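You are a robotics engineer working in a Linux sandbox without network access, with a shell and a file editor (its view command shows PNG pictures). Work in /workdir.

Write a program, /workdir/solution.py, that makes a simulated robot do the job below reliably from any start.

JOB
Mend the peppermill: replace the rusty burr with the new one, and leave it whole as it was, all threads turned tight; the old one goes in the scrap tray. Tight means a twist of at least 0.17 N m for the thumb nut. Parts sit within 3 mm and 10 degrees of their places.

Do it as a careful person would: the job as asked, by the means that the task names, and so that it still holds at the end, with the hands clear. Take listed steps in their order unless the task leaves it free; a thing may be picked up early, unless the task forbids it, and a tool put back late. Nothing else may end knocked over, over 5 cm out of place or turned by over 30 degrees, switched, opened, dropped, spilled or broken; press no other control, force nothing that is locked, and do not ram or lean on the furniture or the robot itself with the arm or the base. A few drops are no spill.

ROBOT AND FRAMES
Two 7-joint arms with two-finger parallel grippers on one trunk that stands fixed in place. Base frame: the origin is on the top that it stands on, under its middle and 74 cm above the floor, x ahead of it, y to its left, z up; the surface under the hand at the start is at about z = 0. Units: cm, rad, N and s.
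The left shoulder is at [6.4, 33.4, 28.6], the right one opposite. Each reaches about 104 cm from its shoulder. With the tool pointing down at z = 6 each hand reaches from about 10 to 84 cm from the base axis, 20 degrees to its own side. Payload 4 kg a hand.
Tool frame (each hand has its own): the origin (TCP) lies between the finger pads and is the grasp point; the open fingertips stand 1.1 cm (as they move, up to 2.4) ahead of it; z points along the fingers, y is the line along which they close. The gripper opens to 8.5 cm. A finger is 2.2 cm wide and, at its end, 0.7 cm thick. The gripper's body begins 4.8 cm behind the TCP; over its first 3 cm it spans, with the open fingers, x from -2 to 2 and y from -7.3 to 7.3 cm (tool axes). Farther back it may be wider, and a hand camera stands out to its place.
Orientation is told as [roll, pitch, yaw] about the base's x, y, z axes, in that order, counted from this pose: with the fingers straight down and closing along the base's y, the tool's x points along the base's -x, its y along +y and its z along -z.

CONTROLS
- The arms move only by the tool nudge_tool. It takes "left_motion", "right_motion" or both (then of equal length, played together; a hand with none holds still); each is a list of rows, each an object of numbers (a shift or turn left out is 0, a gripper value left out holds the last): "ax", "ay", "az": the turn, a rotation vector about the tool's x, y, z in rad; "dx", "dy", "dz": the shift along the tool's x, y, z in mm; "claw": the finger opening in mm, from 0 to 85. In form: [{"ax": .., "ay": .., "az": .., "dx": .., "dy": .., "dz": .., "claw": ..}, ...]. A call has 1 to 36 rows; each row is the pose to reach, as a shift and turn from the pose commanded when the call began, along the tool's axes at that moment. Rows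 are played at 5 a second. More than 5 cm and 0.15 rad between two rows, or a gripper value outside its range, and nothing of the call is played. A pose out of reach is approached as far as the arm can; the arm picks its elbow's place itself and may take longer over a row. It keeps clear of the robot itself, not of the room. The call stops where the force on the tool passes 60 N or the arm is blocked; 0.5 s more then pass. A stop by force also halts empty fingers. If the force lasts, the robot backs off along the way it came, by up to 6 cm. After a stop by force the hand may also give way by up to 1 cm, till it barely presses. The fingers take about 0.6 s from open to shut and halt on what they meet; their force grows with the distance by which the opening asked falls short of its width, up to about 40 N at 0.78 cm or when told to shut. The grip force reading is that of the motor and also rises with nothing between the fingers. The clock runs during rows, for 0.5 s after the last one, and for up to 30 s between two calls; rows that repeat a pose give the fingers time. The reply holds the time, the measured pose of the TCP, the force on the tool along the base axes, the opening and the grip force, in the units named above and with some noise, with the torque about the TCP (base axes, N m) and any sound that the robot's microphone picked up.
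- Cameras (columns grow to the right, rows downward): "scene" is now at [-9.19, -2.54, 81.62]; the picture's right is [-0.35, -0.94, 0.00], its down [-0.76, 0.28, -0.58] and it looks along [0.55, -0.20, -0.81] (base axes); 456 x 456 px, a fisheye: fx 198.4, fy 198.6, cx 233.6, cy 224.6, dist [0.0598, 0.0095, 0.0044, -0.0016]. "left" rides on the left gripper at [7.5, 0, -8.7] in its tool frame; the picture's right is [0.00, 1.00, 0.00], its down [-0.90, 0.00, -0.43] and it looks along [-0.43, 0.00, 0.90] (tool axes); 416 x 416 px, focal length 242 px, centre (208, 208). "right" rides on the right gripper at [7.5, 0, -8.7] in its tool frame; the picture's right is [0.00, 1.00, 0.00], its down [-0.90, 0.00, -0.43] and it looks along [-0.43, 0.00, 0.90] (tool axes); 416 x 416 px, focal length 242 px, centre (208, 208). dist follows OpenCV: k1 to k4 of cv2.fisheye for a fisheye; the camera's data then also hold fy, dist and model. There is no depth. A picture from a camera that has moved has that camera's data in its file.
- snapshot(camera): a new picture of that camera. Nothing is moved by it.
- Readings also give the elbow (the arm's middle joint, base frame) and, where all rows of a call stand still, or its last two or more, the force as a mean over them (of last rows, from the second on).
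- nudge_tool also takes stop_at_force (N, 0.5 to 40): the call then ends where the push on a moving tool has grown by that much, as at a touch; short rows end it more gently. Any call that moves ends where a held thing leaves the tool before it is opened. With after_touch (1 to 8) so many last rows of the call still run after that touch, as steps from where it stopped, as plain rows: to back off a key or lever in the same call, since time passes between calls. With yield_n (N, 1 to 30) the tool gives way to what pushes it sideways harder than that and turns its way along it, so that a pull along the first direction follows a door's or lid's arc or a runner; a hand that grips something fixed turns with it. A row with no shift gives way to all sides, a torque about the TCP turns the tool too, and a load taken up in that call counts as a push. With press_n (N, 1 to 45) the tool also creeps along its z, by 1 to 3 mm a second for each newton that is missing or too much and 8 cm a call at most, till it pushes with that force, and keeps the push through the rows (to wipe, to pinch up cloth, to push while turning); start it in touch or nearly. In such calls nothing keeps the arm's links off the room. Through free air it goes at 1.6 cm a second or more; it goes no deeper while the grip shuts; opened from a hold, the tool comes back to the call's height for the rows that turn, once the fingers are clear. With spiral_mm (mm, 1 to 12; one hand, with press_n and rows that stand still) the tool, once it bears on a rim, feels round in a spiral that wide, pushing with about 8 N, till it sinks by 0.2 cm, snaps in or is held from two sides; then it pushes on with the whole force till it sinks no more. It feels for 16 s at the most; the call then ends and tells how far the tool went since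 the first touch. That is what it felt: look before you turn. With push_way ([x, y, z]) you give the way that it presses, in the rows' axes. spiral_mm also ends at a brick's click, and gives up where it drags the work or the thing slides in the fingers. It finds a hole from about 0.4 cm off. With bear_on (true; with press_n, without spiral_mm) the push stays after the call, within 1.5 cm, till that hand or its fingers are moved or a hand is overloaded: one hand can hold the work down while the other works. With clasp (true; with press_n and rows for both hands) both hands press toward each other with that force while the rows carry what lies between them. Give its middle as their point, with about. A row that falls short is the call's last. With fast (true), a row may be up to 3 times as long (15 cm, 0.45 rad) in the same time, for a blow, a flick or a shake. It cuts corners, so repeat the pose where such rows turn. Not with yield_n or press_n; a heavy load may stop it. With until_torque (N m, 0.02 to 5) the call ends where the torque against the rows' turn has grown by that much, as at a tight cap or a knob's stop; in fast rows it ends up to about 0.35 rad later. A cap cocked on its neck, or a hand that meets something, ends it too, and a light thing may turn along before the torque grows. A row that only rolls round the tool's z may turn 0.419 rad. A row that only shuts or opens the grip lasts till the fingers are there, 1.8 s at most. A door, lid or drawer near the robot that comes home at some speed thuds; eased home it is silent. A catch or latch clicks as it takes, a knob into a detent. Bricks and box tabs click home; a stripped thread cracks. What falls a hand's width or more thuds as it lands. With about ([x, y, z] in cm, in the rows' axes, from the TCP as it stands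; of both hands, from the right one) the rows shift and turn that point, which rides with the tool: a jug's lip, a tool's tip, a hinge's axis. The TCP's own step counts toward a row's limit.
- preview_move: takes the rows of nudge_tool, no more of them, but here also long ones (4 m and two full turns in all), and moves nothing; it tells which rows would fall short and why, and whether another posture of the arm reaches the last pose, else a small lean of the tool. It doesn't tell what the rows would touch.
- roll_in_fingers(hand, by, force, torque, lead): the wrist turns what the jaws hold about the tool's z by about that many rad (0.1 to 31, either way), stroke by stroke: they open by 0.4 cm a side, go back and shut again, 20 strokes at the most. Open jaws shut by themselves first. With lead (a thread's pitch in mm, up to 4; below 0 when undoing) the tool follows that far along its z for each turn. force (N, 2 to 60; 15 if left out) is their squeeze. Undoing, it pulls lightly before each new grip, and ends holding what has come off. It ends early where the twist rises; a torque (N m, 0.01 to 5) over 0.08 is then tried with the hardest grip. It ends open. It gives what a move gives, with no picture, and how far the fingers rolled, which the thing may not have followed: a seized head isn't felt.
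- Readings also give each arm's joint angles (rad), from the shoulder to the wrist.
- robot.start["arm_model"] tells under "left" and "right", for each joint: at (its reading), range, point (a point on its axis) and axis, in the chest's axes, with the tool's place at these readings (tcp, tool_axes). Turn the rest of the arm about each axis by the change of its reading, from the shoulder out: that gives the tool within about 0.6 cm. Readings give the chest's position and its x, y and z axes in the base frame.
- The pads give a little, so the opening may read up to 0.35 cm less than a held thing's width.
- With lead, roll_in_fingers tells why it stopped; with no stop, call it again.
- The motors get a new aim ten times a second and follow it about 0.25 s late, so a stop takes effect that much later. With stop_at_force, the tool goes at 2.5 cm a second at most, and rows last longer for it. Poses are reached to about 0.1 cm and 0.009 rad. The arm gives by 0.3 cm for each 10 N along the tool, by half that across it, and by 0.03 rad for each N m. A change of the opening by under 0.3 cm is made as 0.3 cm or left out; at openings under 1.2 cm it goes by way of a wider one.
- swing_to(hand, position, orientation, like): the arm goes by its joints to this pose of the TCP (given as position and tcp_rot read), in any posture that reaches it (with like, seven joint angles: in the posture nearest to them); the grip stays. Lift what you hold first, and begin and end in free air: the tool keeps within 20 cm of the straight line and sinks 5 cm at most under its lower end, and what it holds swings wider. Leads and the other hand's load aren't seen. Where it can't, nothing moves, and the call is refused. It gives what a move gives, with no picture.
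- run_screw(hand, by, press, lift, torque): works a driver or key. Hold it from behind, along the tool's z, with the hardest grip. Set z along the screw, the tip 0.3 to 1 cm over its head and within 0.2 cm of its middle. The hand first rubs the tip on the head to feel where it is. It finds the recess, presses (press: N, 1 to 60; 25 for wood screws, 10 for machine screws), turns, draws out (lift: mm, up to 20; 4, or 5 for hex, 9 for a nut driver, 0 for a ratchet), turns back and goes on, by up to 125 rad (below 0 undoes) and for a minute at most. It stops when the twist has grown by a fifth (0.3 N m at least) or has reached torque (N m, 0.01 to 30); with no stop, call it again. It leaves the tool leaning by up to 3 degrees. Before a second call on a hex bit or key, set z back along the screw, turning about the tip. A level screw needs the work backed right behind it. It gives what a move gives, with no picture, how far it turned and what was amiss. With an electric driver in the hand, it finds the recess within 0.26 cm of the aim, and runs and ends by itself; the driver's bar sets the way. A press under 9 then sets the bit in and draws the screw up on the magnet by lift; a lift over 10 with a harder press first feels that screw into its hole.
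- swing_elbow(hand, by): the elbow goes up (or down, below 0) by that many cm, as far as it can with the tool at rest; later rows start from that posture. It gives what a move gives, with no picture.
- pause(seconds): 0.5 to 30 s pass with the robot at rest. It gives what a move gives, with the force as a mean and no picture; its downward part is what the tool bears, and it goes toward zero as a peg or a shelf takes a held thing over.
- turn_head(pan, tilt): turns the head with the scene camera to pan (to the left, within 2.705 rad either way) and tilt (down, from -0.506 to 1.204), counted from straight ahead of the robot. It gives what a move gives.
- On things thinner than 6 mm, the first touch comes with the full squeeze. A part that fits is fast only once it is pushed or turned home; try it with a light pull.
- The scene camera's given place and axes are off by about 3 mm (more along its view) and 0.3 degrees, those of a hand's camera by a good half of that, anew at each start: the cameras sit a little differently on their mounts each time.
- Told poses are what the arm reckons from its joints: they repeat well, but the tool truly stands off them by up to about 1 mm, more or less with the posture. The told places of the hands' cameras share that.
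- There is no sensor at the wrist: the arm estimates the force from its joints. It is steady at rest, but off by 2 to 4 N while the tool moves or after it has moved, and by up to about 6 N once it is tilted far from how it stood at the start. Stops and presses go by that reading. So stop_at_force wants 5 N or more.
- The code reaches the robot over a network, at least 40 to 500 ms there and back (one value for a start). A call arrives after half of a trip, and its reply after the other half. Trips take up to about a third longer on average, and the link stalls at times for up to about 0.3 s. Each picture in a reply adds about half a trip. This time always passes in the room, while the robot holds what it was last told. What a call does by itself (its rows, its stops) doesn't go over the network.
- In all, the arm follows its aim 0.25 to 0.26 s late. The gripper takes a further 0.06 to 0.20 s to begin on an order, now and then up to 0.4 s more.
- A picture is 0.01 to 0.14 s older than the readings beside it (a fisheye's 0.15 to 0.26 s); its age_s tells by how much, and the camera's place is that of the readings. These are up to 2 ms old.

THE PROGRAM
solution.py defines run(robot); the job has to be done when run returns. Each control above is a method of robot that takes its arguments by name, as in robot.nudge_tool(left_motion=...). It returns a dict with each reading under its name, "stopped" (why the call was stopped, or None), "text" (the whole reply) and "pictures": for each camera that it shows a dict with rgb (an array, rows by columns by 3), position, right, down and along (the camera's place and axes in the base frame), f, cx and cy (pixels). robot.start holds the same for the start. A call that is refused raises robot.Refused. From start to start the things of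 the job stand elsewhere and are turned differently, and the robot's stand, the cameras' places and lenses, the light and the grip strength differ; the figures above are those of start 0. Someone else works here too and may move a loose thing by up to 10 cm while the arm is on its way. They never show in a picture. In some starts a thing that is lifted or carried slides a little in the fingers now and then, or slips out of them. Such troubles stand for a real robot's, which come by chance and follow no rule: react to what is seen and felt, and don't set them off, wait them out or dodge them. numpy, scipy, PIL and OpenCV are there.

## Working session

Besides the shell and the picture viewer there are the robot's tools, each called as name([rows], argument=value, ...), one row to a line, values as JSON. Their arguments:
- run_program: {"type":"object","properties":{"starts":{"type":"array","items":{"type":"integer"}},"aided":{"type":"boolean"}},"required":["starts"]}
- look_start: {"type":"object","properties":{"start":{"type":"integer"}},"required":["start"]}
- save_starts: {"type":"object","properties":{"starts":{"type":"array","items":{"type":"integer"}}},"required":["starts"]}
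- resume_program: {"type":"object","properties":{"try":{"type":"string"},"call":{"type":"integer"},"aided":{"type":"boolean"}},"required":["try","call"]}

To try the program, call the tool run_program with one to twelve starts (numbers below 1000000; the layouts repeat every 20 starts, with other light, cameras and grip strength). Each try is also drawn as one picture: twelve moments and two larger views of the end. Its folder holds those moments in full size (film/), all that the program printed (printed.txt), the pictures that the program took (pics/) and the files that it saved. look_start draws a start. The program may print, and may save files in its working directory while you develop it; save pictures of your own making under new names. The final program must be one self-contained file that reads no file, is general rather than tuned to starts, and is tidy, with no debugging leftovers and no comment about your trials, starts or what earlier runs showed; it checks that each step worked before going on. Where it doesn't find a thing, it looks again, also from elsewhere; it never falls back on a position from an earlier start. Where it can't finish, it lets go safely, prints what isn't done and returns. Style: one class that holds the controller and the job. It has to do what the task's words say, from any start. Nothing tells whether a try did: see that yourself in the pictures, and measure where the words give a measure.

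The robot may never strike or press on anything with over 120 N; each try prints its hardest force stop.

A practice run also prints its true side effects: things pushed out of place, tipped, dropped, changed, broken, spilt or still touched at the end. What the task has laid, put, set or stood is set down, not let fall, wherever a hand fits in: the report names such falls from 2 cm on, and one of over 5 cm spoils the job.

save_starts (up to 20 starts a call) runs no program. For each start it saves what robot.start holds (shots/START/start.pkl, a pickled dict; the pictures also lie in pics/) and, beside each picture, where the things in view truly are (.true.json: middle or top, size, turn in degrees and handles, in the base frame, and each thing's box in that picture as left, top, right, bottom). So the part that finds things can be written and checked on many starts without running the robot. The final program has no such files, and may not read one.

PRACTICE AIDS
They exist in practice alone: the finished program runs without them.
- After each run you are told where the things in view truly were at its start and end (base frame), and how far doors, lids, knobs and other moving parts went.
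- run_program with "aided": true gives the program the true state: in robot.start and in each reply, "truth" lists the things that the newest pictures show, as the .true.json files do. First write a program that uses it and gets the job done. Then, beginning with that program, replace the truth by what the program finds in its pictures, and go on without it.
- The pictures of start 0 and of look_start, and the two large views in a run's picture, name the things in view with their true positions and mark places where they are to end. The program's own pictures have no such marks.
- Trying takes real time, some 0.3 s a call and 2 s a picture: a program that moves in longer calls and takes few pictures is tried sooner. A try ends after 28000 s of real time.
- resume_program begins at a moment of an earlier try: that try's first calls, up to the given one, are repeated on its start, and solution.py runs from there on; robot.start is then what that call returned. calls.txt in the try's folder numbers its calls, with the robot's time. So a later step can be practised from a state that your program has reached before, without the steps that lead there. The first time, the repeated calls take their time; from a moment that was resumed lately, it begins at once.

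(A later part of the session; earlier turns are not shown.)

```bash
cd /workdir && sed -n 1,460p core.py
```

```text
"""Mend the peppermill: take it apart, swap its burr and build it up again."""
import itertools
import math
from collections import namedtuple

import cv2
import numpy as np
from scipy import ndimage
from scipy.spatial.transform import Rotation

# Lengths are in cm. A tool pose is (x, y, z, yaw, tilt); a thing's pose is (x, y, z, yaw) of its underside.
SIDE = {'left': 1, 'right': -1}
SHOULDER = np.array([6.0, 33.0, 28.6])
TOOL_LENGTH = 31.0
UPPER_ARM, FOREARM = 42.1, 31.4
WRIST_RANGE = (26.0, 72.8)
WIDE = 8.5
TILTS = (0.7, 0.35, 0, -0.35, -0.7, -1.15)

# seat: the underside's height on the mill; slack: how much higher it may seem in a picture; grip: the TCP's height over
# the underside; back: how far the TCP stands short of the part's axis; claw: the opening to come down with; width: the
# opening that holds it.
BURR = dict(seat=8.7, slack=0.35, grip=2.65, back=0.55, tilt=0.55, claw=4.1, width=3.25, radius=1.7, height=2.7)
PARTS = {
    'nut': dict(seat=19.7, slack=0.3, grip=2.8, back=0, tilt=0, claw=4.2, width=2.45, radius=1.3, height=2.2),
    'crank': dict(seat=18.5, slack=0.7, grip=2.5, back=0, tilt=0, claw=3.6, width=1.9, radius=1.4, height=3.7),
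    'cover': dict(seat=15.4, slack=0.45, grip=2.55, back=0, tilt=0, claw=7.4, width=5.55, radius=2.8, height=3.0),
    'barrel': dict(seat=8.0, slack=0.35, grip=8.4, back=0, tilt=0, claw=7.4, width=5.3, radius=2.7, height=8.0),
    'old burr': BURR,
    'new burr': BURR,
}
STEPS = ([(name, 'table') for name in ('nut', 'crank', 'cover', 'barrel')] + [('old burr', 'tray')]
         + [(name, 'mill') for name in ('new burr', 'barrel', 'cover', 'crank', 'nut')])
SHAFT_TOP = 20.6
TRAY_FLOOR = 0.4
KNOB_REACH = 7.5
PITCH = 0.1
THREAD = 6 * math.tau
FIRST_TURN = 2.0
STROKE = 4.8

# An upright solid: a rectangle with these half sides, turned by yaw and grown by radius. The robot's stand is some.
Solid = namedtuple('Solid', 'x y radius bottom top half yaw', defaults=((0, 0), 0))
STAND = ([Solid(0, 0, 4.8, 0, 9), Solid(-2, 0, 3, 8, 12.5, (7, 0)), Solid(6, 33, 5.5, 0, 35), Solid(6, -33, 5.5, 0, 35)]
         + [Solid(-2 - 0.21 * (z - 6), 0, 2.7, z, z + 8) for z in range(10, 66, 8)])


def lathe(*profile, x=0.0):
    """Points on a turned shape, from pairs (radius, height)."""
    angles = np.arange(24) * math.tau / 24
    return np.array([(x + r * math.cos(a), r * math.sin(a), z) for r, z in profile for a in angles])


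def block(back, front, half, *heights):
    return np.array(list(itertools.product((back, front), (-half, half), heights)), float)


def tipped(lumps, waist, lean, spin=0.0):
    """A part as it lies after a spin about its axis and a lean toward x, with its waist over the origin."""
    lumps = [(Rotation.from_euler('zy', [spin, lean]).apply(lump - waist), stuff) for lump, stuff in lumps]
    height = -min(lump[:, 2].min() for lump, _ in lumps)
    return Fall([(lump + [0, 0, height], stuff) for lump, stuff in lumps], lean, height)


# What things look like: convex lumps, each with the stuff whose colour it shows, if that is telling.
BURR_BODY = lathe((1.68, 0), (1.68, 0.9), (0.9, 2.7))
COLUMN = (lathe((2.98, 3.15), (2.69, 8)), 'brass')
FLANGE = (lathe((4.19, 2.5), (4.19, 2.6)), 'brass')
LOOKS = {
    'nut': [(lathe((1.22, 1.35), (1.03, 1.7), (0.55, 2.05), (0.1, 2.2)), 'brass'),
            (lathe((1.15, 0), (1.2, 1.35)), None)],
    'crank': [(lathe((0.53, 1.0), (0.85, 2.15), (0.87, 3.1), (0.47, 3.7), x=KNOB_REACH), 'rust'),
              (block(-0.29, 0.29, 0.29, 1.24), None), (block(-0.91, 0.91, 0.91, 0, 1.23), 'brass'),
              (block(0.95, 7.9, 0.57, 0.7, 0.75), 'brass')],
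    'cover': [(lathe((0.45, 3.01)), None),
              (lathe((2.1, 0), (2.81, 1.0), (2.76, 1.46), (2.57, 1.9), (1.7, 2.6), (0.6, 3.0)), 'brass')],
    'barrel': [(lathe((2.25, 8.01)), None), (lathe((2.75, 0), (2.7, 7.95), (2.6, 8)), 'brass')],
    'old burr': [(lathe((0.46, 2.72)), None), (lathe((0.9, 2.71)), None), (BURR_BODY, 'rust')],
    'new burr': [(lathe((0.46, 2.72)), None), (lathe((0.9, 2.71)), 'steel'), (BURR_BODY, None)],
    'mill': [COLUMN, FLANGE, (block(-5.93, 5.93, 5.93, 0.4, 1.97), 'plinth')],
    'tray': [(np.vstack([block(-5, 5, 4.4, 0, 2.2), block(-4.4, 4.4, 5, 0, 2.2)]), 'red')],
}

# How a fallen part may come to rest: its lumps, its lean and the height of its waist, where it is to be gripped.
Fall = namedtuple('Fall', 'lumps lean waist')
UPRIGHT = Fall(None, 0, 0)
NUT_SHAPE = [(lathe((0.35, 0)), None),
             (lathe((0.4, 0), (1.17, 0.28), (1.22, 1.33), (0.96, 1.79), (0.55, 2.05), (0.1, 2.2)), 'brass')]
BURR_UNDERSIDE = [(lathe((0.46, 0)), None), (lathe((1.68, 0)), None)]
FALLS = {
    'nut': [tipped(NUT_SHAPE, (0, 0, 0.8), lean) for lean in (math.pi / 2, 2.17, math.pi)],
    'crank': [tipped(LOOKS['crank'], (KNOB_REACH, 0, 2.5), math.pi / 2, spin) for spin in (math.pi / 2, -math.pi / 2)],
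    'cover': [tipped([(lathe((2.1, 0)), None), LOOKS['cover'][1]], (0, 0, 1.0), math.pi)],
    'barrel': [tipped(LOOKS['barrel'][1:], (0, 0, 4.0), math.pi / 2)],
    'old burr': [tipped([*BURR_UNDERSIDE, (BURR_BODY, 'rust')], (0, 0, 0.45), lean) for lean in (1.95, math.pi)],
    'new burr': [tipped([*BURR_UNDERSIDE, (BURR_BODY, stuff)], (0, 0, 0.45), lean)
                 for lean, stuff in ((1.95, 'dull'), (math.pi, 'steel'))],
}

# How well a thing at a pose matches the edges and the colours of so many pictures.
Fit = namedtuple('Fit', 'pose edges colours views')

# Where the hands look from: (x, y to their own side, the wrist's twist).
SURVEY = ((50, 30, 0.6), (32, 24, math.pi))
SECOND_SURVEY = ((62, 16, 2.0), (62, 16, 4.3), (36, 44, 4.3), (36, 44, 2.0))
AROUND = np.array([(0, 18), (0, -18), (18, 0), (-18, 0)])
TABLE_MIDDLE = (45.0, 0.0)
VIEW_HEIGHT = 31.5
NEARBY = ((1.5, 0, 0, 0), (0, 1.5, 0, 0), (0, 0, 0, 0.3))

# The map of the table top, and the height given to whatever unknown thing stands on it.
CELL = 0.4
CORNER = np.array([-26.0, -72.0])
CELLS = (330, 360)
OBSTACLE_HEIGHT = 27.5


class MillMender:
    def __init__(self, robot):
        self.robot = robot
        self.state = robot.start
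        self.aim, self.yaw, self.claw = {}, {}, {}
        for hand in SIDE:
            self.claw[hand] = self.state[hand + '_gripper_width']
            self.resync(hand)
        self.things = {}
        self.held = None
        self.lens_shift = {}
        self.ground = np.dstack([CORNER + CELL * np.stack(np.indices(CELLS), -1), np.zeros(CELLS)])
        self.tally = {key: np.zeros(CELLS, np.float32) for key in ('pale', 'wood', 'grain', 'grain squared')}
        self.maps = None
        self.charted = []
        self.hand = None
        self.engaged = THREAD
        self.tight = True
        self.blocked = []
        self.steps = list(STEPS)

    # ---------------------------------------------------------------- poses

    @staticmethod
    def axes(poses):
        """The tool's axes, as columns, for one pose or many."""
        poses = np.asarray(poses, float)
        c, s, ct, st = np.cos(poses[..., 3]), np.sin(poses[..., 3]), np.cos(poses[..., 4]), np.sin(poses[..., 4])
        return np.stack([np.stack([-ct * c, -s, st * c], -1), np.stack([-ct * s, c, st * s], -1),
                         np.stack([-st, 0 * c, -ct], -1)], -2)

    def wrist(self, hand, poses):
        """From the shoulder to the wrist."""
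        poses = np.asarray(poses, float)
        return poses[..., :3] - TOOL_LENGTH * self.axes(poses)[..., 2] - SHOULDER * [1, SIDE[hand], 1]

    def bearing(self, hand, poses):
        arm = self.wrist(hand, poses)
        return np.arctan2(arm[..., 1], arm[..., 0])

    def unwind(self, hand, pose):
        """The same pose, its yaw counted so that the last joint stays within its travel."""
        pose = np.array(pose, float)
        bearing = self.bearing(hand, pose)
        pose[3] = bearing + (pose[3] - bearing) % math.tau
        return pose

    def measured(self, hand):
        turn = Rotation.from_euler('xyz', self.state[hand + '_tcp_rot']).as_matrix()
        return np.array(self.state[hand + '_position'], float), turn * [-1, 1, -1]

    def resync(self, hand):
        """Takes the measured pose as the commanded one; the last joint tells how far the wrist is wound."""
        self.aim[hand], self.yaw[hand] = self.measured(hand), 0.0
        wound = SIDE[hand] * self.state[hand + '_joint angles'][6]
        self.yaw[hand] = self.bearing(hand, self.pose(hand)) + math.pi - wound
        self.yaw[hand] = self.pose(hand)[3]

    def pose(self, hand):
        place, frame = self.aim[hand]
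        yaw = self.yaw[hand] + math.remainder(math.atan2(-frame[0, 1], frame[1, 1]) - self.yaw[hand], math.tau)
        return np.array([*place, yaw, math.atan2(-frame[2, 0], -frame[2, 2])])

    @staticmethod
    def raised(pose, by):
        return np.asarray(pose, float) + [0, 0, by, 0, 0]

    # ---------------------------------------------------------------- moving

    def call(self, control, **arguments):
        self.state = getattr(self.robot, control)(**arguments)
        return self.state

    def rows(self, hand, poses, claw=None):
        place, frame = self.aim[hand]
        shifts = 10 * (poses[:, :3] - place) @ frame
        turns = Rotation.from_matrix(frame.T @ self.axes(poses)).as_rotvec()
        rows = [dict(zip(('dx', 'dy', 'dz', 'ax', 'ay', 'az'), map(float, (*shift, *turn))))
                for shift, turn in zip(shifts, turns)]
        return rows if claw is None else [dict(row, claw=10 * claw) for row in rows]

    def move(self, hand, goal, step=4.0, claw=None, **options):
        """Goes straight to a pose; tells whether it got there without a stop."""
        start, goal = self.pose(hand), np.asarray(goal, float)
        length = np.linalg.norm(goal[:3] - start[:3])
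        turn = math.hypot(*(goal[3:] - start[3:]))
        count = max(1, math.ceil(max(length / step, turn / 0.13)))
        poses = np.linspace(start, goal, count + 1)[1:]
        if claw is not None:
            self.claw[hand] = claw
        for chunk in np.array_split(poses, math.ceil(count / (22 if turn > 2.8 else 36))):
            reply = self.call('nudge_tool', **{hand + '_motion': self.rows(hand, chunk, claw)}, **options)
            place, frame = self.measured(hand)
            end = chunk[-1]
            on_line = "on the row's line" in (reply['stopped'] or '')
            if on_line:
                share = (place - start[:3]) @ (goal[:3] - start[:3]) / max(length, 1e-6) ** 2
                end = start + share * (goal - start)
            self.aim[hand], self.yaw[hand] = (end[:3], self.axes(end)), end[3]
            astray = (np.linalg.norm(place - end[:3]) > 0.5
                      or Rotation.from_matrix(frame.T @ self.axes(end)).magnitude() > 0.05)
            if astray or reply['stopped'] and not on_line:
                self.resync(hand)
            if astray or reply['stopped']:
                return False
        return True

    def set_claw(self, hand, opening):
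        self.claw[hand] = opening
        self.call('nudge_tool', **{hand + '_motion': [{'claw': 10 * opening}]})
        return self.state[hand + '_gripper_width']

    def in_reach(self, hand, way):
        """Asks the robot whether the arm can follow these poses from where it is."""
        way = np.array([self.pose(hand), *way])
        legs = [np.linspace(a, b, 2 + int(abs(b[3] - a[3]) / 1.5))[1:]
                for a, b in zip(way, way[1:]) if not np.allclose(a, b)]
        if not legs:
            return True
        try:
            reply = self.robot.preview_move(**{hand + '_motion': self.rows(hand, np.vstack(legs))})
        except self.robot.Refused:
            return False
        self.log('   preview', reply['text'][:170] if 'fall short' in reply['text'] else '')
        return 'fall short' not in reply['text']

    # ---------------------------------------------------------------- planning

    def solids(self, name):
        x, y, z, yaw = self.things[name]
        if name == 'mill':
            return [Solid(x, y, 0.2, 0, 1.8, (6, 6), yaw), Solid(x, y, 3.0, 0, 8.7), Solid(x, y, 0.5, 0, SHAFT_TOP)]
        if name == 'tray':
            return [Solid(x, y, 0.6, 0, 2.2, (4.5, 4.5), yaw)]
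        if name == 'crank':
            dx, dy = KNOB_REACH * math.cos(yaw), KNOB_REACH * math.sin(yaw)
            return [Solid(x + dx / 2, y + dy / 2, 1.2, z, z + 1.2, (KNOB_REACH / 2, 0), yaw),
                    Solid(x + dx, y + dy, 1.2, z, z + 3.7)]
        return [Solid(x, y, PARTS[name]['radius'], z, z + PARTS[name]['height'])]

    @staticmethod
    def beside(solid, points):
        """How far points lie outside a solid, seen from above."""
        dx, dy, c, s = points[..., 0] - solid.x, points[..., 1] - solid.y, math.cos(solid.yaw), math.sin(solid.yaw)
        return np.hypot(np.maximum(np.abs(c * dx + s * dy) - solid.half[0], 0),
                        np.maximum(np.abs(c * dy - s * dx) - solid.half[1], 0)) - solid.radius

    def table_maps(self):
        """For each cell, the distance to the nearest unknown thing, and to the edge of the bare table top.

        The top is where the wood's grain falls on itself from all sides; the floor beyond it shifts.
        """
        if self.maps is None:
            pale, wood, grain = (self.tally[key] for key in ('pale', 'wood', 'grain'))
            agreement = (cv2.GaussianBlur(grain ** 2 - self.tally['grain squared'], (0, 0), 4)
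                         / np.maximum(cv2.GaussianBlur(wood * (wood - 1), (0, 0), 4), 0.3))
            bare = (agreement > 0.15 + 0.5 / np.maximum(wood, 1)) & (wood >= 2)
            solid = ~bare & (pale >= 2) & (pale > wood)
            for known in STAND + [known for name in self.things for known in self.solids(name)]:
                solid &= self.beside(known, self.ground) > 1.5
            disc = cv2.getStructuringElement(cv2.MORPH_ELLIPSE, (13, 13))
            solid = cv2.morphologyEx(solid.astype(np.uint8), cv2.MORPH_CLOSE, disc)
            solid = cv2.morphologyEx(solid, cv2.MORPH_OPEN, disc, iterations=1)
            bare = cv2.morphologyEx(bare.astype(np.uint8), cv2.MORPH_OPEN, disc)
            bare = cv2.morphologyEx(bare, cv2.MORPH_CLOSE, disc) & (1 - solid)
            self.maps = [CELL * cv2.distanceTransform(mask, cv2.DIST_L2, 5).clip(0, 99) for mask in (1 - solid, bare)]
        return self.maps

    def on_map(self, index, points):
        cells = np.moveaxis((np.asarray(points)[..., :2] - CORNER) / CELL, -1, 0)
        return ndimage.map_coordinates(self.table_maps()[index], cells, order=1, mode='nearest')

    def hand_spheres(self, claw, load):
        """The hand and what it holds, as spheres (x, y, z, radius) in the tool's frame."""
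        spheres = [(0, 0, z, 4.2) for z in (-9, -12.5, -16, -20, -24, -28, -32)] + [(8.2, 0, -9.7, 2.8)]
        for side in (1, -1):
            spheres += [(0, side * (claw / 2 + 0.2), 1.0, 1.2), (0, side * (claw / 2 + 1.0), -1.5, 1.6),
                        (0, side * (claw / 2 + 1.3), -4.3, 1.9), (0, side * 4.8, -7, 2.3),
                        (5.6, side * 2.2, -15, 3.2)]
        if load:
            part = PARTS[load['name']]
            spheres += [(0, 0, depth, part['radius']) for depth in
                        np.arange(part['grip'] - 0.6 * part['radius'], -1, -2.0)]
            if load['name'] == 'crank':
                spheres += [(-r * math.cos(load['turn']), 0, 1.3, 1.3) for r in (2.5, 5, KNOB_REACH)]
        return np.array(spheres)

    def clearance(self, poses, claw, load=None, ignore=()):
        """How far the hand stays from everything, for each pose."""
        poses = np.asarray(poses, float)
        spheres = self.hand_spheres(claw, load)
        points = poses[..., None, :3] + np.einsum('...ij,sj->...si', self.axes(poses), spheres[:, :3])
        gap = np.hypot(self.on_map(0, points), np.maximum(points[..., 2] - OBSTACLE_HEIGHT, 0))
        skip = {*ignore, load and load['name']}
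        solids = STAND + [solid for name in self.things if name not in skip for solid in self.solids(name)]
        for solid in solids:
            over = np.maximum(points[..., 2] - solid.top, solid.bottom - points[..., 2])
            gap = np.minimum(gap, np.hypot(np.maximum(self.beside(solid, points), 0), np.maximum(over, 0)))
        return (gap - spheres[:, 3]).min(-1)

    def overreach(self, hand, poses):
        span = np.linalg.norm(self.wrist(hand, poses), axis=-1)
        return np.maximum(0, np.maximum(WRIST_RANGE[0] - span, span - WRIST_RANGE[1]))

    def strain(self, hand, poses):
        """0 for an easy pose, more near the ends of the wrist's travel or beyond the arm's range."""
        poses = np.asarray(poses, float)
        arm, bearing = self.wrist(hand, poses), self.bearing(hand, poses)
        span = np.linalg.norm(arm, axis=-1)
        slope = np.arcsin(arm[..., 2] / span) - np.arccos(
            np.clip((FOREARM ** 2 + span ** 2 - UPPER_ARM ** 2) / (2 * FOREARM * span), -1, 1))
        forearm = np.stack([np.cos(slope) * np.cos(bearing), np.cos(slope) * np.sin(bearing), np.sin(slope)], -1)
        bend = np.arccos(np.clip((forearm * self.axes(poses)[..., 2]).sum(-1), -1, 1))
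        twist = np.abs(poses[..., 3] - bearing - math.pi)
        return 8 * np.maximum(twist - 2.3, 0) + 30 * np.maximum(bend - 1.8, 0) + 20 * self.overreach(hand, poses)

    def ways(self, hand, start, goals, claw, load=None):
        """Clear ways (up, across, down) from a pose to any of the goals (pose, cost), the cheapest first."""
        levels = (8, 14, 20, 27, 33, 39)
        ways, costs, owners = [], [], []
        for index, (goal, cost) in enumerate(goals):
            across = goal[:2] - start[:2]
            aside = np.array([-across[1], across[0]]) / max(np.linalg.norm(across), 1e-6)
            for rise, fall, swerve in itertools.product(
                    [start[2]] + [z for z in levels if z > start[2] + 2],
                    [goal[2]] + [z for z in levels if z > goal[2] + 2], (0, 12, -12, 24, -24)):
                up, over = self.raised(start, rise - start[2]), self.raised(goal, fall - goal[2])
                for share, height in ((0.5, (rise + fall) / 2), (0.5, max(rise, fall)), (0, rise), (1, fall)):
                    middle = up + share * (over - up)
                    middle[:3] = [*((up + over)[:2] / 2 + swerve * aside), height]
                    ways.append([start, up, middle, over, goal])
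                    costs.append(cost)
                    owners.append(index)
        if not ways:
            return
        ways = np.array(ways)
        legs = np.diff(ways, axis=1)
        effort = np.maximum(np.linalg.norm(legs[..., :3], axis=-1) / 20, np.abs(legs[..., 3]) / 0.9)
        costs = np.array(costs) + (effort + 0.4 * (effort > 0)).sum(1) + self.strain(hand, ways[:, 1:4]).sum(1) / 3
        beyond = self.overreach(hand, ways).max(1) > self.overreach(hand, start)
        order = [i for i in np.argsort(costs) if not beyond[i]]
        for margin in (3.0, 1.2):
            for first in range(0, len(order), 60):
                batch = order[first:first + 60]
                track = ways[batch, :-1, None] + legs[batch, :, None] * np.linspace(0, 1, 12)[:, None]
                track = track.reshape(len(batch), -1, 5)
                gaps = self.clearance(track, claw, load)
                need = np.minimum(margin, np.minimum(gaps[:, 0], gaps[:, -1]) - 0.15)
                for i in itertools.compress(batch, gaps.min(1) > need):
                    yield owners[i], ways[i, 1:]

    def find_way(self, hand, goals, claw, load=None, lead=()):
        """A way that is clear and in reach. Goals are (poses to run through, cost); lead is a way that comes first."""
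        start = lead[-1] if len(lead) else self.pose(hand)
        goals = sorted(goals, key=lambda goal: goal[1] + abs(goal[0][0][3] - start[3]) / 0.9)
        for first in range(0, min(len(goals), 32), 4):
            group = goals[first:first + 4]
            tries = [0] * len(group)
            for index, way in self.ways(hand, start, [(poses[0], cost) for poses, cost in group], claw, load):
                if tries[index] == 3:
                    continue
                poses = group[index][0]
                if self.in_reach(hand, [*lead, *way, *poses[1:]]):
                    return list(way), poses
                self.log('   refused', np.round(way[-1], 1))
                tries[index] += 1
                if min(tries) == 3:
                    break
        return None

    def follow(self, hand, way):
        """Runs through a way's poses; tells whether it got to the end."""
        way = [self.pose(hand), *way]
        corners = [b for a, b, c in zip(way, way[1:], way[2:]) if not np.allclose(b, (a + c) / 2, atol=0.01)]
        for pose in [*corners, way[-1]]:
            if not np.allclose(pose, self.pose(hand), atol=0.01) and not self.move(hand, pose):
                return False
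        return True

    def lift_elbow(self, hand):
        """Keeps the elbow well up, where the arm is out of everything's way."""
        arm = self.wrist(hand, self.pose(hand))
        span = np.linalg.norm(arm)
        spread = math.acos(np.clip((UPPER_ARM ** 2 + span ** 2 - FOREARM ** 2) / (2 * UPPER_ARM * span), -1, 1))
        sag = SHOULDER[2] + UPPER_ARM * math.sin(math.asin(arm[2] / span) + spread) - self.state[hand + '_elbow'][2]
        if sag > 7:
            self.call('swing_elbow', hand=hand, by=float(sag - 1))

    def go_to(self, hand, poses):
        """Brings the hand to the handiest of these poses; tells whether it got to one."""
        load = self.held if hand == self.hand else None
        claw = self.state[hand + '_gripper_width']
        goals = [goal for pose in poses for goal in self.goal(hand, [self.unwind(hand, pose)], claw, load)]
        found = self.find_way(hand, goals, claw, load)
        return bool(found) and self.follow(hand, found[0])

    def straighten(self):
        """Sets the hand upright and high; if its wrist has flipped, swings the arm back to its first posture."""
        hand, start = self.hand, self.robot.start
        x, y = self.pose(hand)[:2]
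        high = self.go_to(hand, [(x, y, 39, yaw, 0) for yaw in np.arange(0, math.tau, math.pi / 4)])
        if high and self.state[hand + '_joint angles'][5] < 0:
            self.call('swing_to', hand=hand, position=start[hand + '_position'], orientation=start[hand + '_tcp_rot'],
                      like=start[hand + '_joint angles'])
        self.resync(hand)

    def park(self, hand):
        side = SIDE[hand]
        self.go_to(hand, [(30, side * 48, 40, yaw, 0) for yaw in np.arange(0, math.tau, math.pi / 4)])

    # ---------------------------------------------------------------- pictures

    @staticmethod
    def project(view, points):
        """Pixels (column, row) and depths of points; points behind the camera land far outside."""
        local = (np.asarray(points, float) - view['position']) @ view['frame']
        depth = local[..., 2]
        pixels = view['f'] * local[..., :2] / np.maximum(depth, 1e-3)[..., None] + [view['cx'] - 0.5, view['cy'] - 0.5]
        return np.where(depth[..., None] > 1, pixels, -1e3), depth

    @staticmethod
    def sample(image, pixels, outside=0.0):
        return cv2.remap(image, pixels.astype(np.float32), None, cv2.INTER_LINEAR, borderValue=(outside,) * 4)

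    @staticmethod
    def finger_length(width):
        """How far the fingertips stand ahead of the TCP; they reach further as they close."""
        return np.interp(width, (2.4, 5.5, WIDE), (2.4, 2.0, 1.15))

    def fingers(self, hand):
        """The corners of a hand's two fingers."""
        (place, frame), width = self.measured(hand), self.state[hand + '_gripper_width']
        tip, pad = self.finger_length(width), width / 2 - 0.1
        profile = ((pad, tip), (pad + 1.1, tip), (pad, -2), (pad + 4, -2))
        corners = np.array([(x, y, z) for x in (-1.2, 1.2) for y, z in profile])
        return [place + corners * [1, side, 1] @ frame.T for side in (1, -1)]

    def digest(self, hand, picture):
        """Sorts the colours of a hand's picture, finds its edges and adds it to the map."""
        view = dict(picture, frame=np.array([picture[k] for k in ('right', 'down', 'along')]).T)
        view['position'] = picture['position'] + view['frame'] @ self.lens_shift.get(hand, np.zeros(3))
        view['screens'] = [self.outline(view, finger) for finger in self.fingers(hand)]
        log = np.log(cv2.GaussianBlur(picture['rgb'].astype(np.float32), (0, 0), 0.7) + 4)
```

```bash
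cd /workdir && sed -n 460,920p core.py
```

```text
        log = np.log(cv2.GaussianBlur(picture['rgb'].astype(np.float32), (0, 0), 0.7) + 4)
        red, yellow, light = log[..., 0] - log[..., 1], log[..., 1] - log[..., 2], log.mean(-1)
        warm, hue = red + yellow, red - 0.7 * yellow
        lit = light > math.log(42)
        woody = lit & (warm > 0.47) & (warm < 1.1) & (np.abs(hue) < 0.11)
        wood = [np.median(x[woody]) for x in (warm, hue, light)] if woody.sum() > 3000 else [0.7, 0.0, 4.7]
        warm, hue, light = (x - float(middle) for x, middle in zip((warm, hue, light), wood))

        def ramp(value, low, high):
            return np.clip((value - low) / (high - low), 0, 1)

        grey, rust, red = ramp(warm, -0.2, -0.35), ramp(hue, 0.1, 0.2) * ramp(hue, 0.58, 0.45), ramp(hue, 0.35, 0.5)
        view.update(warm=warm, light=light, rust=rust, red=red,
                    brass=ramp(0.35 * warm - hue, 0.1, 0.25),
                    steel=grey * ramp(light, -0.4, -0.1),
                    dull=ramp(light - cv2.GaussianBlur(light, (0, 0), 12), -0.03, -0.15) * ramp(warm, 0.25, 0.1),
                    plinth=np.maximum(grey, rust) * ramp(light, 0.6, 0.3),
                    ground=np.maximum(ramp(np.abs(warm), 0.3, 0.18) * ramp(np.abs(hue), 0.13, 0.07), red))
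        tones = np.sqrt(cv2.GaussianBlur(picture['rgb'].astype(np.float32), (0, 0), 0.7) + 4) / 5
        tones = np.dstack([tones.mean(-1), 2 * (tones[..., 1] - tones[..., 2]), 3 * (tones[..., 0] - tones[..., 1])])
        slope = cv2.Scharr(tones, -1, 1, 0, scale=1 / 32) + 1j * cv2.Scharr(tones, -1, 0, 1, scale=1 / 32)
        size = np.linalg.norm(slope, axis=-1)
        edge = (slope ** 2).sum(-1) / ((size + 1e-4) * (size + 0.1))
        view['edge'] = np.dstack([edge.real, edge.imag]).astype(np.float32)
        fresh = all(np.linalg.norm(view['position'] - place) > 6 for place in self.charted)
        if fresh and not self.held and view['position'][2] > 28:
            self.charted.append(view['position'])
            self.chart(view, lit)
        return view

    @staticmethod
    def placed(points, poses):
        """A thing's points in the room, for one pose of it or many."""
        poses = np.asarray(poses, float)[..., None, :]
        c, s = np.cos(poses[..., 3]), np.sin(poses[..., 3])
        x, y, z = points.T
        return np.stack([c * x - s * y + poses[..., 0], s * x + c * y + poses[..., 1], z + poses[..., 2]], -1)

    def outline(self, view, points):
        """The convex outline of points in a picture: its corners' numbers and pixels, and its outward normals."""
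        pixels, depth = self.project(view, points)
        order = cv2.convexHull(pixels.astype(np.float32), returnPoints=False)[:, 0]
        if depth.min() < 2 or len(order) < 3:
            return None
        sides = np.roll(pixels[order], -1, 0) - pixels[order]
        return order, pixels[order], sides[:, ::-1] * [1, -1] / (np.linalg.norm(sides, axis=1)[:, None] + 1e-9)

    def in_sight(self, view, points, screens, margin=1.0):
        """Which points lie within a picture and outside these outlines."""
        pixels = self.project(view, points)[0]
        keep = ((pixels > 1) & (pixels < len(view['rgb']) - 2)).all(1)
        for _, corners, normals in screens:
            keep &= (pixels @ normals.T - (corners * normals).sum(1)).max(1) > margin
        return keep

    def screened(self, view, name):
        """A picture with the outlines of the other things that may hide a thing in it."""
        mill = {'mill', *self.mounted()}
        others = set(self.things) - {'tray'} - (mill if name in mill else {name})
        outlines = (self.outline(view, self.placed(lump, self.things[other]))
                    for other in others for lump, _ in LOOKS[other])
        return dict(view, screens=[*view['screens'], *filter(None, outlines)])

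    def probes(self, view, lumps, pose):
        """Where a thing at a pose shows its edges and its colours.

        Gives points in the thing's frame: those of its edges with their directions, those that show each stuff,
        and those just outside it.
        """
        edges, directions, inside, around = [np.zeros((0, 3))], [[]], {}, [np.zeros((0, 3))]
        across = self.placed(view['frame'].T[:2], [0, 0, 0, -pose[3]])
        screens = list(view['screens'])
        eye = self.placed(view['position'][None] - pose[:3], [0, 0, 0, -pose[3]])
        lumps = sorted(lumps, key=lambda item: (-round(item[0][:, 2].max(), 1), np.linalg.norm(item[0].mean(0) - eye)))
        for lump, stuff in lumps:
            outline = self.outline(view, self.placed(lump, pose))
            if not outline:
                continue
            order, corners, normals = outline
            run = np.append(0, np.cumsum(np.linalg.norm(np.roll(corners, -1, 0) - corners, axis=1)))
            marks = np.linspace(0, run[-1], int(np.clip(run[-1] / 3, 8, 60)), endpoint=False)
            rim = np.stack([np.interp(marks, run, column) for column in lump[[*order, order[0]]].T], -1)
            outward = normals[np.searchsorted(run, marks, 'right') - 1]
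            keep = self.in_sight(view, self.placed(rim, pose), screens)
            edges.append(rim[keep])
            directions.append(np.arctan2(outward[keep, 1], outward[keep, 0]))
            if stuff:
                points = np.vstack([rim - 0.22 * outward @ across, (rim + rim.mean(0))[::2] / 2])[::2]
                points = points[self.in_sight(view, self.placed(points, pose), screens, 0.3)]
                inside[stuff] = np.vstack([inside.get(stuff, points[:0]), points])
            around.append((rim + 0.5 * outward @ across)[::2])
            screens.append(outline)
        around = np.vstack(around)
        around = around[self.in_sight(view, self.placed(around, pose), screens)]
        return np.vstack(edges), np.concatenate(directions), inside, around

    def read(self, view, key, points, poses):
        return self.sample(view[key], self.project(view, self.placed(points, poses))[0])

    def edge_fit(self, view, probes, poses):
        """How well a thing's edges fall on a picture's, from 0 to 1, for each pose."""
        edges, directions = probes[:2]
        if len(edges) < 8:
            return np.zeros(len(poses))
        expected = np.stack([np.cos(2 * directions), np.sin(2 * directions)], -1)
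        return (self.read(view, 'edge', edges, poses) * expected).sum(-1).mean(-1)

    def colour_fit(self, view, probes, poses):
        """How well a picture shows a thing's colours on it and not round it, from 0 to 1, for each pose."""
        inside, around = {stuff: points for stuff, points in probes[2].items() if len(points)}, probes[3]
        if not inside or len(around) < 4:
            return np.zeros(len(poses))
        shown = np.prod([self.read(view, stuff, points, poses).mean(-1) for stuff, points in inside.items()], 0)
        spilt = np.max([self.read(view, stuff, around, poses).mean(-1) for stuff in inside], 0)
        grounded = self.read(view, 'ground', around, poses).mean(-1)
        return shown ** (1 / len(inside)) * (1 - spilt) * (0.15 + 0.85 * grounded)

    def refine(self, views, lumps, pose, freedoms):
        """Shifts a pose by up to each of its freedoms till the thing's edges fit the pictures best; and how well."""
        pose, freedoms = np.array(pose, float), np.array(freedoms, float)
        count = {1: 12, 2: 8, 3: 6, 4: 3}[len(freedoms)]
        while np.abs(freedoms[:, :3]).max() > 0.04 or np.abs(freedoms[:, 3]).max() > 0.006:
            grid = itertools.product(np.linspace(-1, 1, 2 * count + 1), repeat=len(freedoms))
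            poses = pose + np.array(list(grid)) @ freedoms
            scores = np.mean([self.edge_fit(view, self.probes(view, lumps, pose), poses) for view in views], 0)
            pose, freedoms, count = poses[scores.argmax()], freedoms * 1.5 / count, min(count, 4)
        return pose, scores.max()

    def hunt(self, views, lumps, centre, reach, turns=(0.0,), step=0.4):
        """Poses within reach of a centre at which the pictures show a thing's colours, the likeliest first."""
        tile = np.array([(x, y, 0, 0) for x, y in itertools.product(step * np.arange(-12, 13), repeat=2)])
        offsets = 25 * step * np.arange(-round(reach / step / 25), round(reach / step / 25) + 1)
        found = []
        for x, y, turn in itertools.product(centre[0] + offsets, centre[1] + offsets, turns):
            pose = np.array([x, y, 0, turn])
            poses, total, weight = pose + tile, np.zeros(len(tile)), np.full(len(tile), 0.6)
            for view in views:
                seen = self.in_sight(view, poses[:, :3] + [0, 0, 1.5], view['screens'])
                if seen.any():
                    probes = self.probes(dict(view, screens=[]), lumps, poses[seen].mean(0))
                    total, weight = total + self.colour_fit(view, probes, poses) * seen, weight + seen
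            scores = total / weight
            found += [(scores[i], poses[i]) for i in np.argsort(-scores)[:30] if scores[i] > 0.06]
        best = []
        for _, pose in sorted(found, key=lambda item: -item[0]):
            if all(np.linalg.norm((pose - other)[:2]) > 2.5 for other in best):
                best.append(pose)
        return best[:8]

    def chart(self, view, lit):
        """Lays a picture on the table's plane and adds it to the map."""
        pixels = self.project(view, self.ground)[0]
        warm, light = (self.sample(view[key], pixels, 9.0) for key in ('warm', 'light'))
        lit = self.sample(lit.astype(np.float32), pixels) > 0.9
        wood = cv2.erode(((np.abs(warm) < 0.27) & (np.abs(light) < 0.7)).astype(np.float32), np.ones((3, 3)))

        def smooth(image, sigma):
            weight = np.maximum(cv2.GaussianBlur(wood, (0, 0), sigma), 1e-3)
            return cv2.GaussianBlur(image * wood, (0, 0), sigma) / weight

        grain = smooth(light, 0.7) - smooth(light, 2.5)
        grain *= wood / np.sqrt(smooth(grain ** 2, 5) + 1e-5)
        pale = lit & (warm < -0.27)
        for key, image in (('pale', pale), ('wood', wood), ('grain', grain), ('grain squared', grain ** 2)):
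            self.tally[key] += image
        self.maps = None

    def look(self, hand):
        self.holding()
        return self.digest(hand, self.robot.snapshot(camera=hand)['pictures'][hand])

    def survey(self, spots):
        """Looks over the table with both hands, each from these spots on its own side."""
        views = []
        for hand in sorted(SIDE, key=lambda h: -SIDE[h] * self.pose(h)[1]):
            unwound = self.pose(hand)[3] - self.bearing(hand, self.pose(hand)) < math.pi
            for x, y, twist in spots:
                spot = np.array([x, SIDE[hand] * y, 38, 0, 0], float)
                spot[3] = self.bearing(hand, spot) + (twist if unwound else math.tau - twist)
                if self.go_to(hand, [spot]):
                    views.append(self.look(hand))
        return views

    # ---------------------------------------------------------------- finding things

    def on_mill(self, name):
        return self.things[name][2] > 5 and np.linalg.norm(self.things[name][:2] - self.things['mill'][:2]) < 2

    def in_tray(self, place):
        return 'tray' in self.things and self.beside(self.solids('tray')[0]._replace(half=(3, 3)), place) < 0

    def mounted(self, but=None):
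        return [name for name in PARTS if name in self.things and self.on_mill(name)
                and name not in (but, self.held and self.held['name'])]

    def mill_lumps(self, names):
        """The mill's lumps with these parts on it."""
        lumps = list(LOOKS['mill'])
        for name in names:
            turn = self.things[name][3] - self.things['mill'][3]
            lumps += [(self.placed(lump, [0, 0, self.things[name][2], turn]), stuff) for lump, stuff in LOOKS[name]]
        return lumps

    def note(self, name, pose):
        """Notes where a thing is; the parts on the mill go with it."""
        for part in self.mounted() if name == 'mill' else ():
            self.things[part] = self.things[part] + pose - self.things['mill']
        self.things[name] = np.array(pose, float)

    def lumps(self, name, fall):
        return fall.lumps or (self.mill_lumps(self.mounted()) if name == 'mill' else LOOKS[name])

    @staticmethod
    def turns(name, fall):
        """The yaws to try for a thing: one, if it looks the same from all sides."""
        if name == 'crank':
            return np.arange(0, math.tau, 0.3)
        return np.arange(0, math.tau, 0.6) if 0 < fall.lean < math.pi else [0.0]

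    def fit(self, name, views, pose, fall=UPRIGHT, rough=False):
        """Fits a thing on the table to the pictures that show it."""
        lumps, large = self.lumps(name, fall), name not in PARTS
        pose = np.array([*pose[:2], TRAY_FLOOR if not large and self.in_tray(pose) else 0, pose[3]])
        enough = 11 if name == 'nut' or fall.lean else 20
        views = [view for view in views if len(self.probes(view, lumps, pose)[0]) > enough]
        if not views:
            return Fit(pose, 0.0, 0.0, 0)
        if large and rough:
            pose = self.refine(views, lumps, pose, [[3, 0, 0, 0], [0, 3, 0, 0], [0, 0, 0, 0.8]])[0]
        turn = [[0, 0, 0, 0.06 if large else 0.25]] * (large or len(self.turns(name, fall)) > 1)
        pose, edges = self.refine(views, lumps, pose, [[0.8, 0, 0, 0], [0, 0.8, 0, 0]] + turn)
        colours = np.mean([self.colour_fit(view, self.probes(view, lumps, pose), pose[None]) for view in views])
        self.log('  fit', name, round(fall.lean, 2), np.round(pose, 2), len(views), round(edges, 2), round(colours, 2))
        return Fit(pose, 0.0 if self.taken(name, pose) else edges, colours, len(views))

    def track(self, name, view):
        """Finds a standing thing again close to where it was; tells whether it is there."""
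        fit = self.fit(name, [self.screened(view, name)], self.things[name])
        found = fit.edges > (0.44 if name == 'crank' else 0.35)
        if found:
            self.note(name, fit.pose)
        return found

    def locate(self, name, views, place, reach, fall=UPRIGHT):
        """Finds a thing within reach of a place, in two pictures at least; tells whether it did."""
        views = [self.screened(view, name) for view in views]
        turns = self.turns(name, fall) if name in PARTS else [self.things[name][3]]
        step, least = {'mill': (0.8, 0.27), 'tray': (0.8, 0.45)}.get(name, (0.4, 0.22 if fall.lean else 0.38))
        fits = [self.fit(name, views, pose, fall, rough=True)
                for pose in self.hunt(views, self.lumps(name, fall), place, reach, turns, step)]
        fits = [fit for fit in fits if fit.views >= 2 and fit.edges > least and fit.colours > 0.06]
        if fits:
            self.note(name, max(fits, key=lambda fit: fit.edges ** 2 * fit.colours).pose)
        return bool(fits)

    def taken(self, name, pose):
        """Whether another thing is known to stand at this place."""
        solids = (solid for other in self.things if other not in (name, 'tray') for solid in self.solids(other))
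        return name in PARTS and any(solid.bottom < 1 and self.beside(solid, pose) < 0.5 for solid in solids)

    def locate_mounted(self, name, view):
        """Finds how a part sits on the mill; tells whether it is there at all."""
        mill, below = self.things['mill'], self.mounted(but=name)
        turn = self.things[name][3] if name == 'crank' else mill[3]
        freedoms = [[0, 0, 0.9, 0]] + [[0, 0, 0, 0.3]] * (name == 'crank')
        pose, score = self.refine([view], LOOKS[name], [*mill[:2], PARTS[name]['seat'] + 0.4, turn], freedoms)
        if pose[2] < PARTS[name]['seat'] + PARTS[name]['slack']:
            pose[2] = PARTS[name]['seat']
        self.things[name] = pose

        def evidence(names):
            probes = self.probes(view, self.mill_lumps(names), mill)
            return (self.edge_fit(view, probes, mill[None])[0] - 0.25) * len(probes[0])

        self.log('  mounted?', name, np.round([pose[2], score, evidence(below + [name]), evidence(below)], 2))
        return score > 0.26 and evidence(below + [name]) > evidence(below)

    def spot(self, name):
        """Looks for a part from where the hand is; tells whether it is about where it should be."""
        view = self.look(self.hand)
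        if self.on_mill(name):
            return self.track('mill', view) and self.locate_mounted(name, view)
        return self.track(name, view)

    def circle(self, place, height=VIEW_HEIGHT):
        """Pictures of a place from above, or from as near as the arm reaches, from one side after the other."""
        over = np.array([*place[:2], height, 0, 0])
        arm = self.wrist(self.hand, over)
        over[:2] -= arm[:2] * max(0, 1 - math.sqrt((WRIST_RANGE[1] - 1) ** 2 - arm[2] ** 2) / np.linalg.norm(arm[:2]))
        yaws = self.bearing(self.hand, over) + np.arange(math.pi / 4, math.tau, math.pi / 2)
        for yaw in yaws if self.yaw[self.hand] < yaws.mean() else yaws[::-1]:
            if self.go_to(self.hand, [over + [0, 0, 0, yaw, 0]]):
                yield self.look(self.hand)

    def inspect(self, name):
        """Looks closely at a part on the table and gives the way that it rests, or None if it isn't there."""
        views, place = [], self.things[name]
        for height in PARTS[name]['height'] + np.array([8, 14, 22]):
            if len(views) < 3:
                views += [self.screened(view, name) for view in self.circle(place, height)]
        if not views:
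            return None
        fits = []
        for fall in (UPRIGHT, *FALLS[name]):
            for turn in self.turns(name, fall):
                pose = self.refine(views, self.lumps(name, fall), [*place[:3], turn], NEARBY)[0]
                fits.append((self.fit(name, views, pose, fall), fall))
        fit, fall = max(fits, key=lambda item: item[0].edges + 0.03 * (item[1] is UPRIGHT))
        self.log('INSPECT', name, len(views), np.round(fit.pose, 2), np.round([max(f.edges for f, g in fits if g is h) for h in (UPRIGHT, *FALLS[name])], 2))
        if fit.edges < 0.25:
            return None
        self.note(name, fit.pose)
        return fall

    def look_about(self, name):
        """Looks from more and more places till a thing is found; gives the way that it rests."""
        for place in [self.things[name][:2], self.things['mill'][:2], *self.things['mill'][:2] + AROUND]:
            views = []
            for view in self.circle(place):
                views.append(view)
                if len(views) > 1 and self.locate(name, views, place, 20):
                    # From afar, the nut and the cover look much the same whichever way up they are.
                    return name in ('nut', 'cover') and self.inspect(name) or UPRIGHT
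            for fall in FALLS.get(name, ()):
                found = self.locate(name, views, place, 20, fall) and self.inspect(name)
                if found:
                    return found
        raise RuntimeError(f'the {name} is not to be found anywhere')

    def search(self, name):
        """Finds a part again that has moved or fallen, on the mill or on the table, and stands it up if need be."""
        self.set_claw(self.hand, WIDE)
        self.call('pause', seconds=1.0)
        if np.linalg.norm((self.things[name] - self.things['mill'])[:2]) < 4:
            self.things[name] = self.things['mill'] + [0, 0, PARTS[name]['seat'], 0]
            for view in itertools.islice(self.circle(self.things['mill']), 2):
                if not self.track('mill', view):
                    self.look_about('mill')
                elif self.locate_mounted(name, view):
                    return
        self.things[name][2] = 0
        for _ in range(6):
            fall = self.look_about(name)
            if fall is UPRIGHT or name == 'old burr' and self.in_tray(self.things[name]):
                return
            self.stand_up(name, fall)
            self.straighten()
        raise RuntimeError(f'the {name} has fallen over and does not stand up again')

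    def calibrate(self, views):
        """Finds the mill's place and the camera's true seat on the hand, from pictures all round the mill."""
        lumps = self.mill_lumps(self.mounted())
        rows, places, yaws = [np.c_[np.zeros((3, 2)), 0.3 * np.eye(3)]], [np.zeros(3)], []
        for view in views:
            pose = self.refine([view], lumps, self.things['mill'], [[0.8, 0, 0, 0], [0, 0.8, 0, 0], [0, 0, 0, 0.04]])[0]
            sight = pose[:3] + [0, 0, 16] - view['position']
            freedoms = [[0.1, 0, 0, 0], [0, 0.1, 0, 0], [0, 0, 0, 0.015], [*0.5 * sight / sight[2], 0]]
            pose, score = self.refine([view], lumps, pose, freedoms)
            if score > 0.33:
                rows.append(np.c_[np.eye(3, 2), -view['frame']])
                places.append(pose[:3])
                yaws.append(pose[3])
        if len(yaws) < 2:
            raise RuntimeError('the mill cannot be seen well from two sides')
        solution = np.linalg.lstsq(np.vstack(rows), np.concatenate(places), rcond=None)[0]
        self.log('CAL', np.round(solution, 2), np.round(np.degrees(yaws), 1), np.round(np.abs(np.vstack(rows) @ solution - np.concatenate(places)).max(), 2))
        self.note('mill', np.array([*solution[:2], 0, np.mean(yaws)]))
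        self.lens_shift[self.hand] = solution[2:]

    def find_things(self):
        """Finds the mill, the tray and the new burr, and gives the job to the hand on the mill's side."""
        views = [self.digest(hand, self.robot.start['pictures'][hand]) for hand in SIDE] + self.survey(SURVEY)
        self.things['mill'] = np.array([*TABLE_MIDDLE, 0, 0])
        for name in ('old burr', 'barrel', 'cover', 'nut'):
            self.things[name] = self.things['mill'] + [0, 0, PARTS[name]['seat'], 0]
        if not (self.locate('mill', views, TABLE_MIDDLE, 60)
                or self.locate('mill', self.survey(SECOND_SURVEY), TABLE_MIDDLE, 60)):
            raise RuntimeError('the mill is not to be found')
        self.hand, other = sorted(SIDE, key=lambda hand: SIDE[hand] * (10 - self.things['mill'][1]))
        self.park(other)
        close = list(self.circle(self.things['mill']))
        if not self.locate('mill', close, self.things['mill'], 10):
            raise RuntimeError('the mill is not to be found')
        # The mill's yaw is counted along its crank.
        mill, seat = self.things['mill'], PARTS['crank']['seat']
        quarters = [self.refine(close, LOOKS['crank'], mill + [0, 0, seat, turn], [[0, 0, 0, 0.25]])[1]
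                    for turn in np.arange(4) * math.pi / 2]
        self.note('mill', mill + [0, 0, 0, np.argmax(quarters) * math.pi / 2])
        self.things['crank'] = self.things['mill'] + [0, 0, seat, 0]
        self.calibrate(close)
        for name in ('tray', 'new burr'):
            self.things[name] = self.things['mill'].copy()
            if not self.locate(name, views + close, self.things['mill'], 55):
                self.look_about(name)

    def find_room(self):
        """Looks over the table round the mill until it is known to have good room for the parts."""
        for place in self.things['mill'][:2] + AROUND:
            if sum(cost < 6 for _, cost in self.free_spots(self.hand, 'cover')) < 12:
                list(self.circle(place))

    # ---------------------------------------------------------------- where to grip and where to put

    def tool_pose(self, hand, where, yaw, tilt, offset):
        """The pose that has a part, held at this offset in the tool's frame, at a place."""
        pose = np.array([0, 0, 0, yaw, tilt], float)
        pose[:3] = where[:3] - self.axes(pose) @ offset
        return self.unwind(hand, pose)

    def grip_pose(self, hand, name, where, yaw):
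        part = PARTS[name]
        offset = self.axes([0, 0, 0, 0, part['tilt']]).T @ [part['back'], 0, -part['grip']]
        return self.tool_pose(hand, where, yaw, part['tilt'], offset)

    def goal(self, hand, poses, claw, load, ignore=(), cost=0.0, room=0.8):
        """A goal of the planner, if the hand has room at each of its poses: as a list of one, else empty."""
        track = np.linspace(poses[0], poses[-1], 6)
        if self.overreach(hand, track).max() > 0:
            return []
        gap = self.clearance(track, claw, load, ignore).min()
        return [(poses, cost + self.strain(hand, track).max() + 2.5 * max(0, 3.5 - gap))] if gap > room else []

    def grip_goals(self, hand, name, room):
        part, where = PARTS[name], self.things[name]
        mounted = self.on_mill(name)
        ignore = [name] + [n for n in self.things if mounted and (n == 'mill' or n in PARTS and self.on_mill(n))]
        goals = []
        for turn in np.arange(0, math.tau, math.pi if name == 'crank' else math.pi / 8):
            grip = self.grip_pose(hand, name, where, where[3] - turn)
            top = max(where[2] + part['height'], SHAFT_TOP if mounted else 0)
            hover = self.raised(grip, top + (5.5 if part['tilt'] else 6.5) - grip[2])
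            cost = 0.0
            if name == 'nut' and mounted:
                cost = abs(grip[3] - self.bearing(hand, grip) - math.pi)
            goals += self.goal(hand, [hover, grip], part['claw'], None, ignore, cost, room)
        return goals

    def put_goals(self, hand, load, target, room):
        """The ways to put a held part on the mill, in the tray or on a free spot of the table."""
        name = load['name']
        part, goals = PARTS[name], []
        yaws = np.arange(0, math.tau, math.pi / 8)
        if target == 'mill':
            seat = np.array([*self.things['mill'][:2], part['seat']])
            ignore = ['mill'] + [n for n in PARTS if n in self.things and self.on_mill(n)]
            home = self.things['mill'][3] - load['turn']
            for turn in [0] if name == 'crank' else yaws:
                pose = self.tool_pose(hand, seat, home + turn, part['tilt'], load['offset'])
                cost = 20.0 * (turn > 0 and name in ('barrel', 'cover'))
                if name == 'nut':
                    cost = 2 * abs(pose[3] - self.bearing(hand, pose) - math.pi - 1)
                hover = self.raised(pose, SHAFT_TOP + 2.5 - part['seat'])
                goals += self.goal(hand, [hover, pose], part['claw'], load, ignore, cost, room)
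        elif target == 'tray':
            tray = self.things['tray']
            for yaw, short in itertools.product(yaws, (0, 1.5)):
                where = [tray[0] - short * math.cos(yaw), tray[1] - short * math.sin(yaw), 0.4]
                pose = self.tool_pose(hand, where, yaw, part['tilt'], load['offset'])
                goals += self.goal(hand, [self.raised(pose, 5), pose], part['claw'], load, ['tray'], 2 * short, room)
        else:
            for spot, cost in self.free_spots(hand, name):
```

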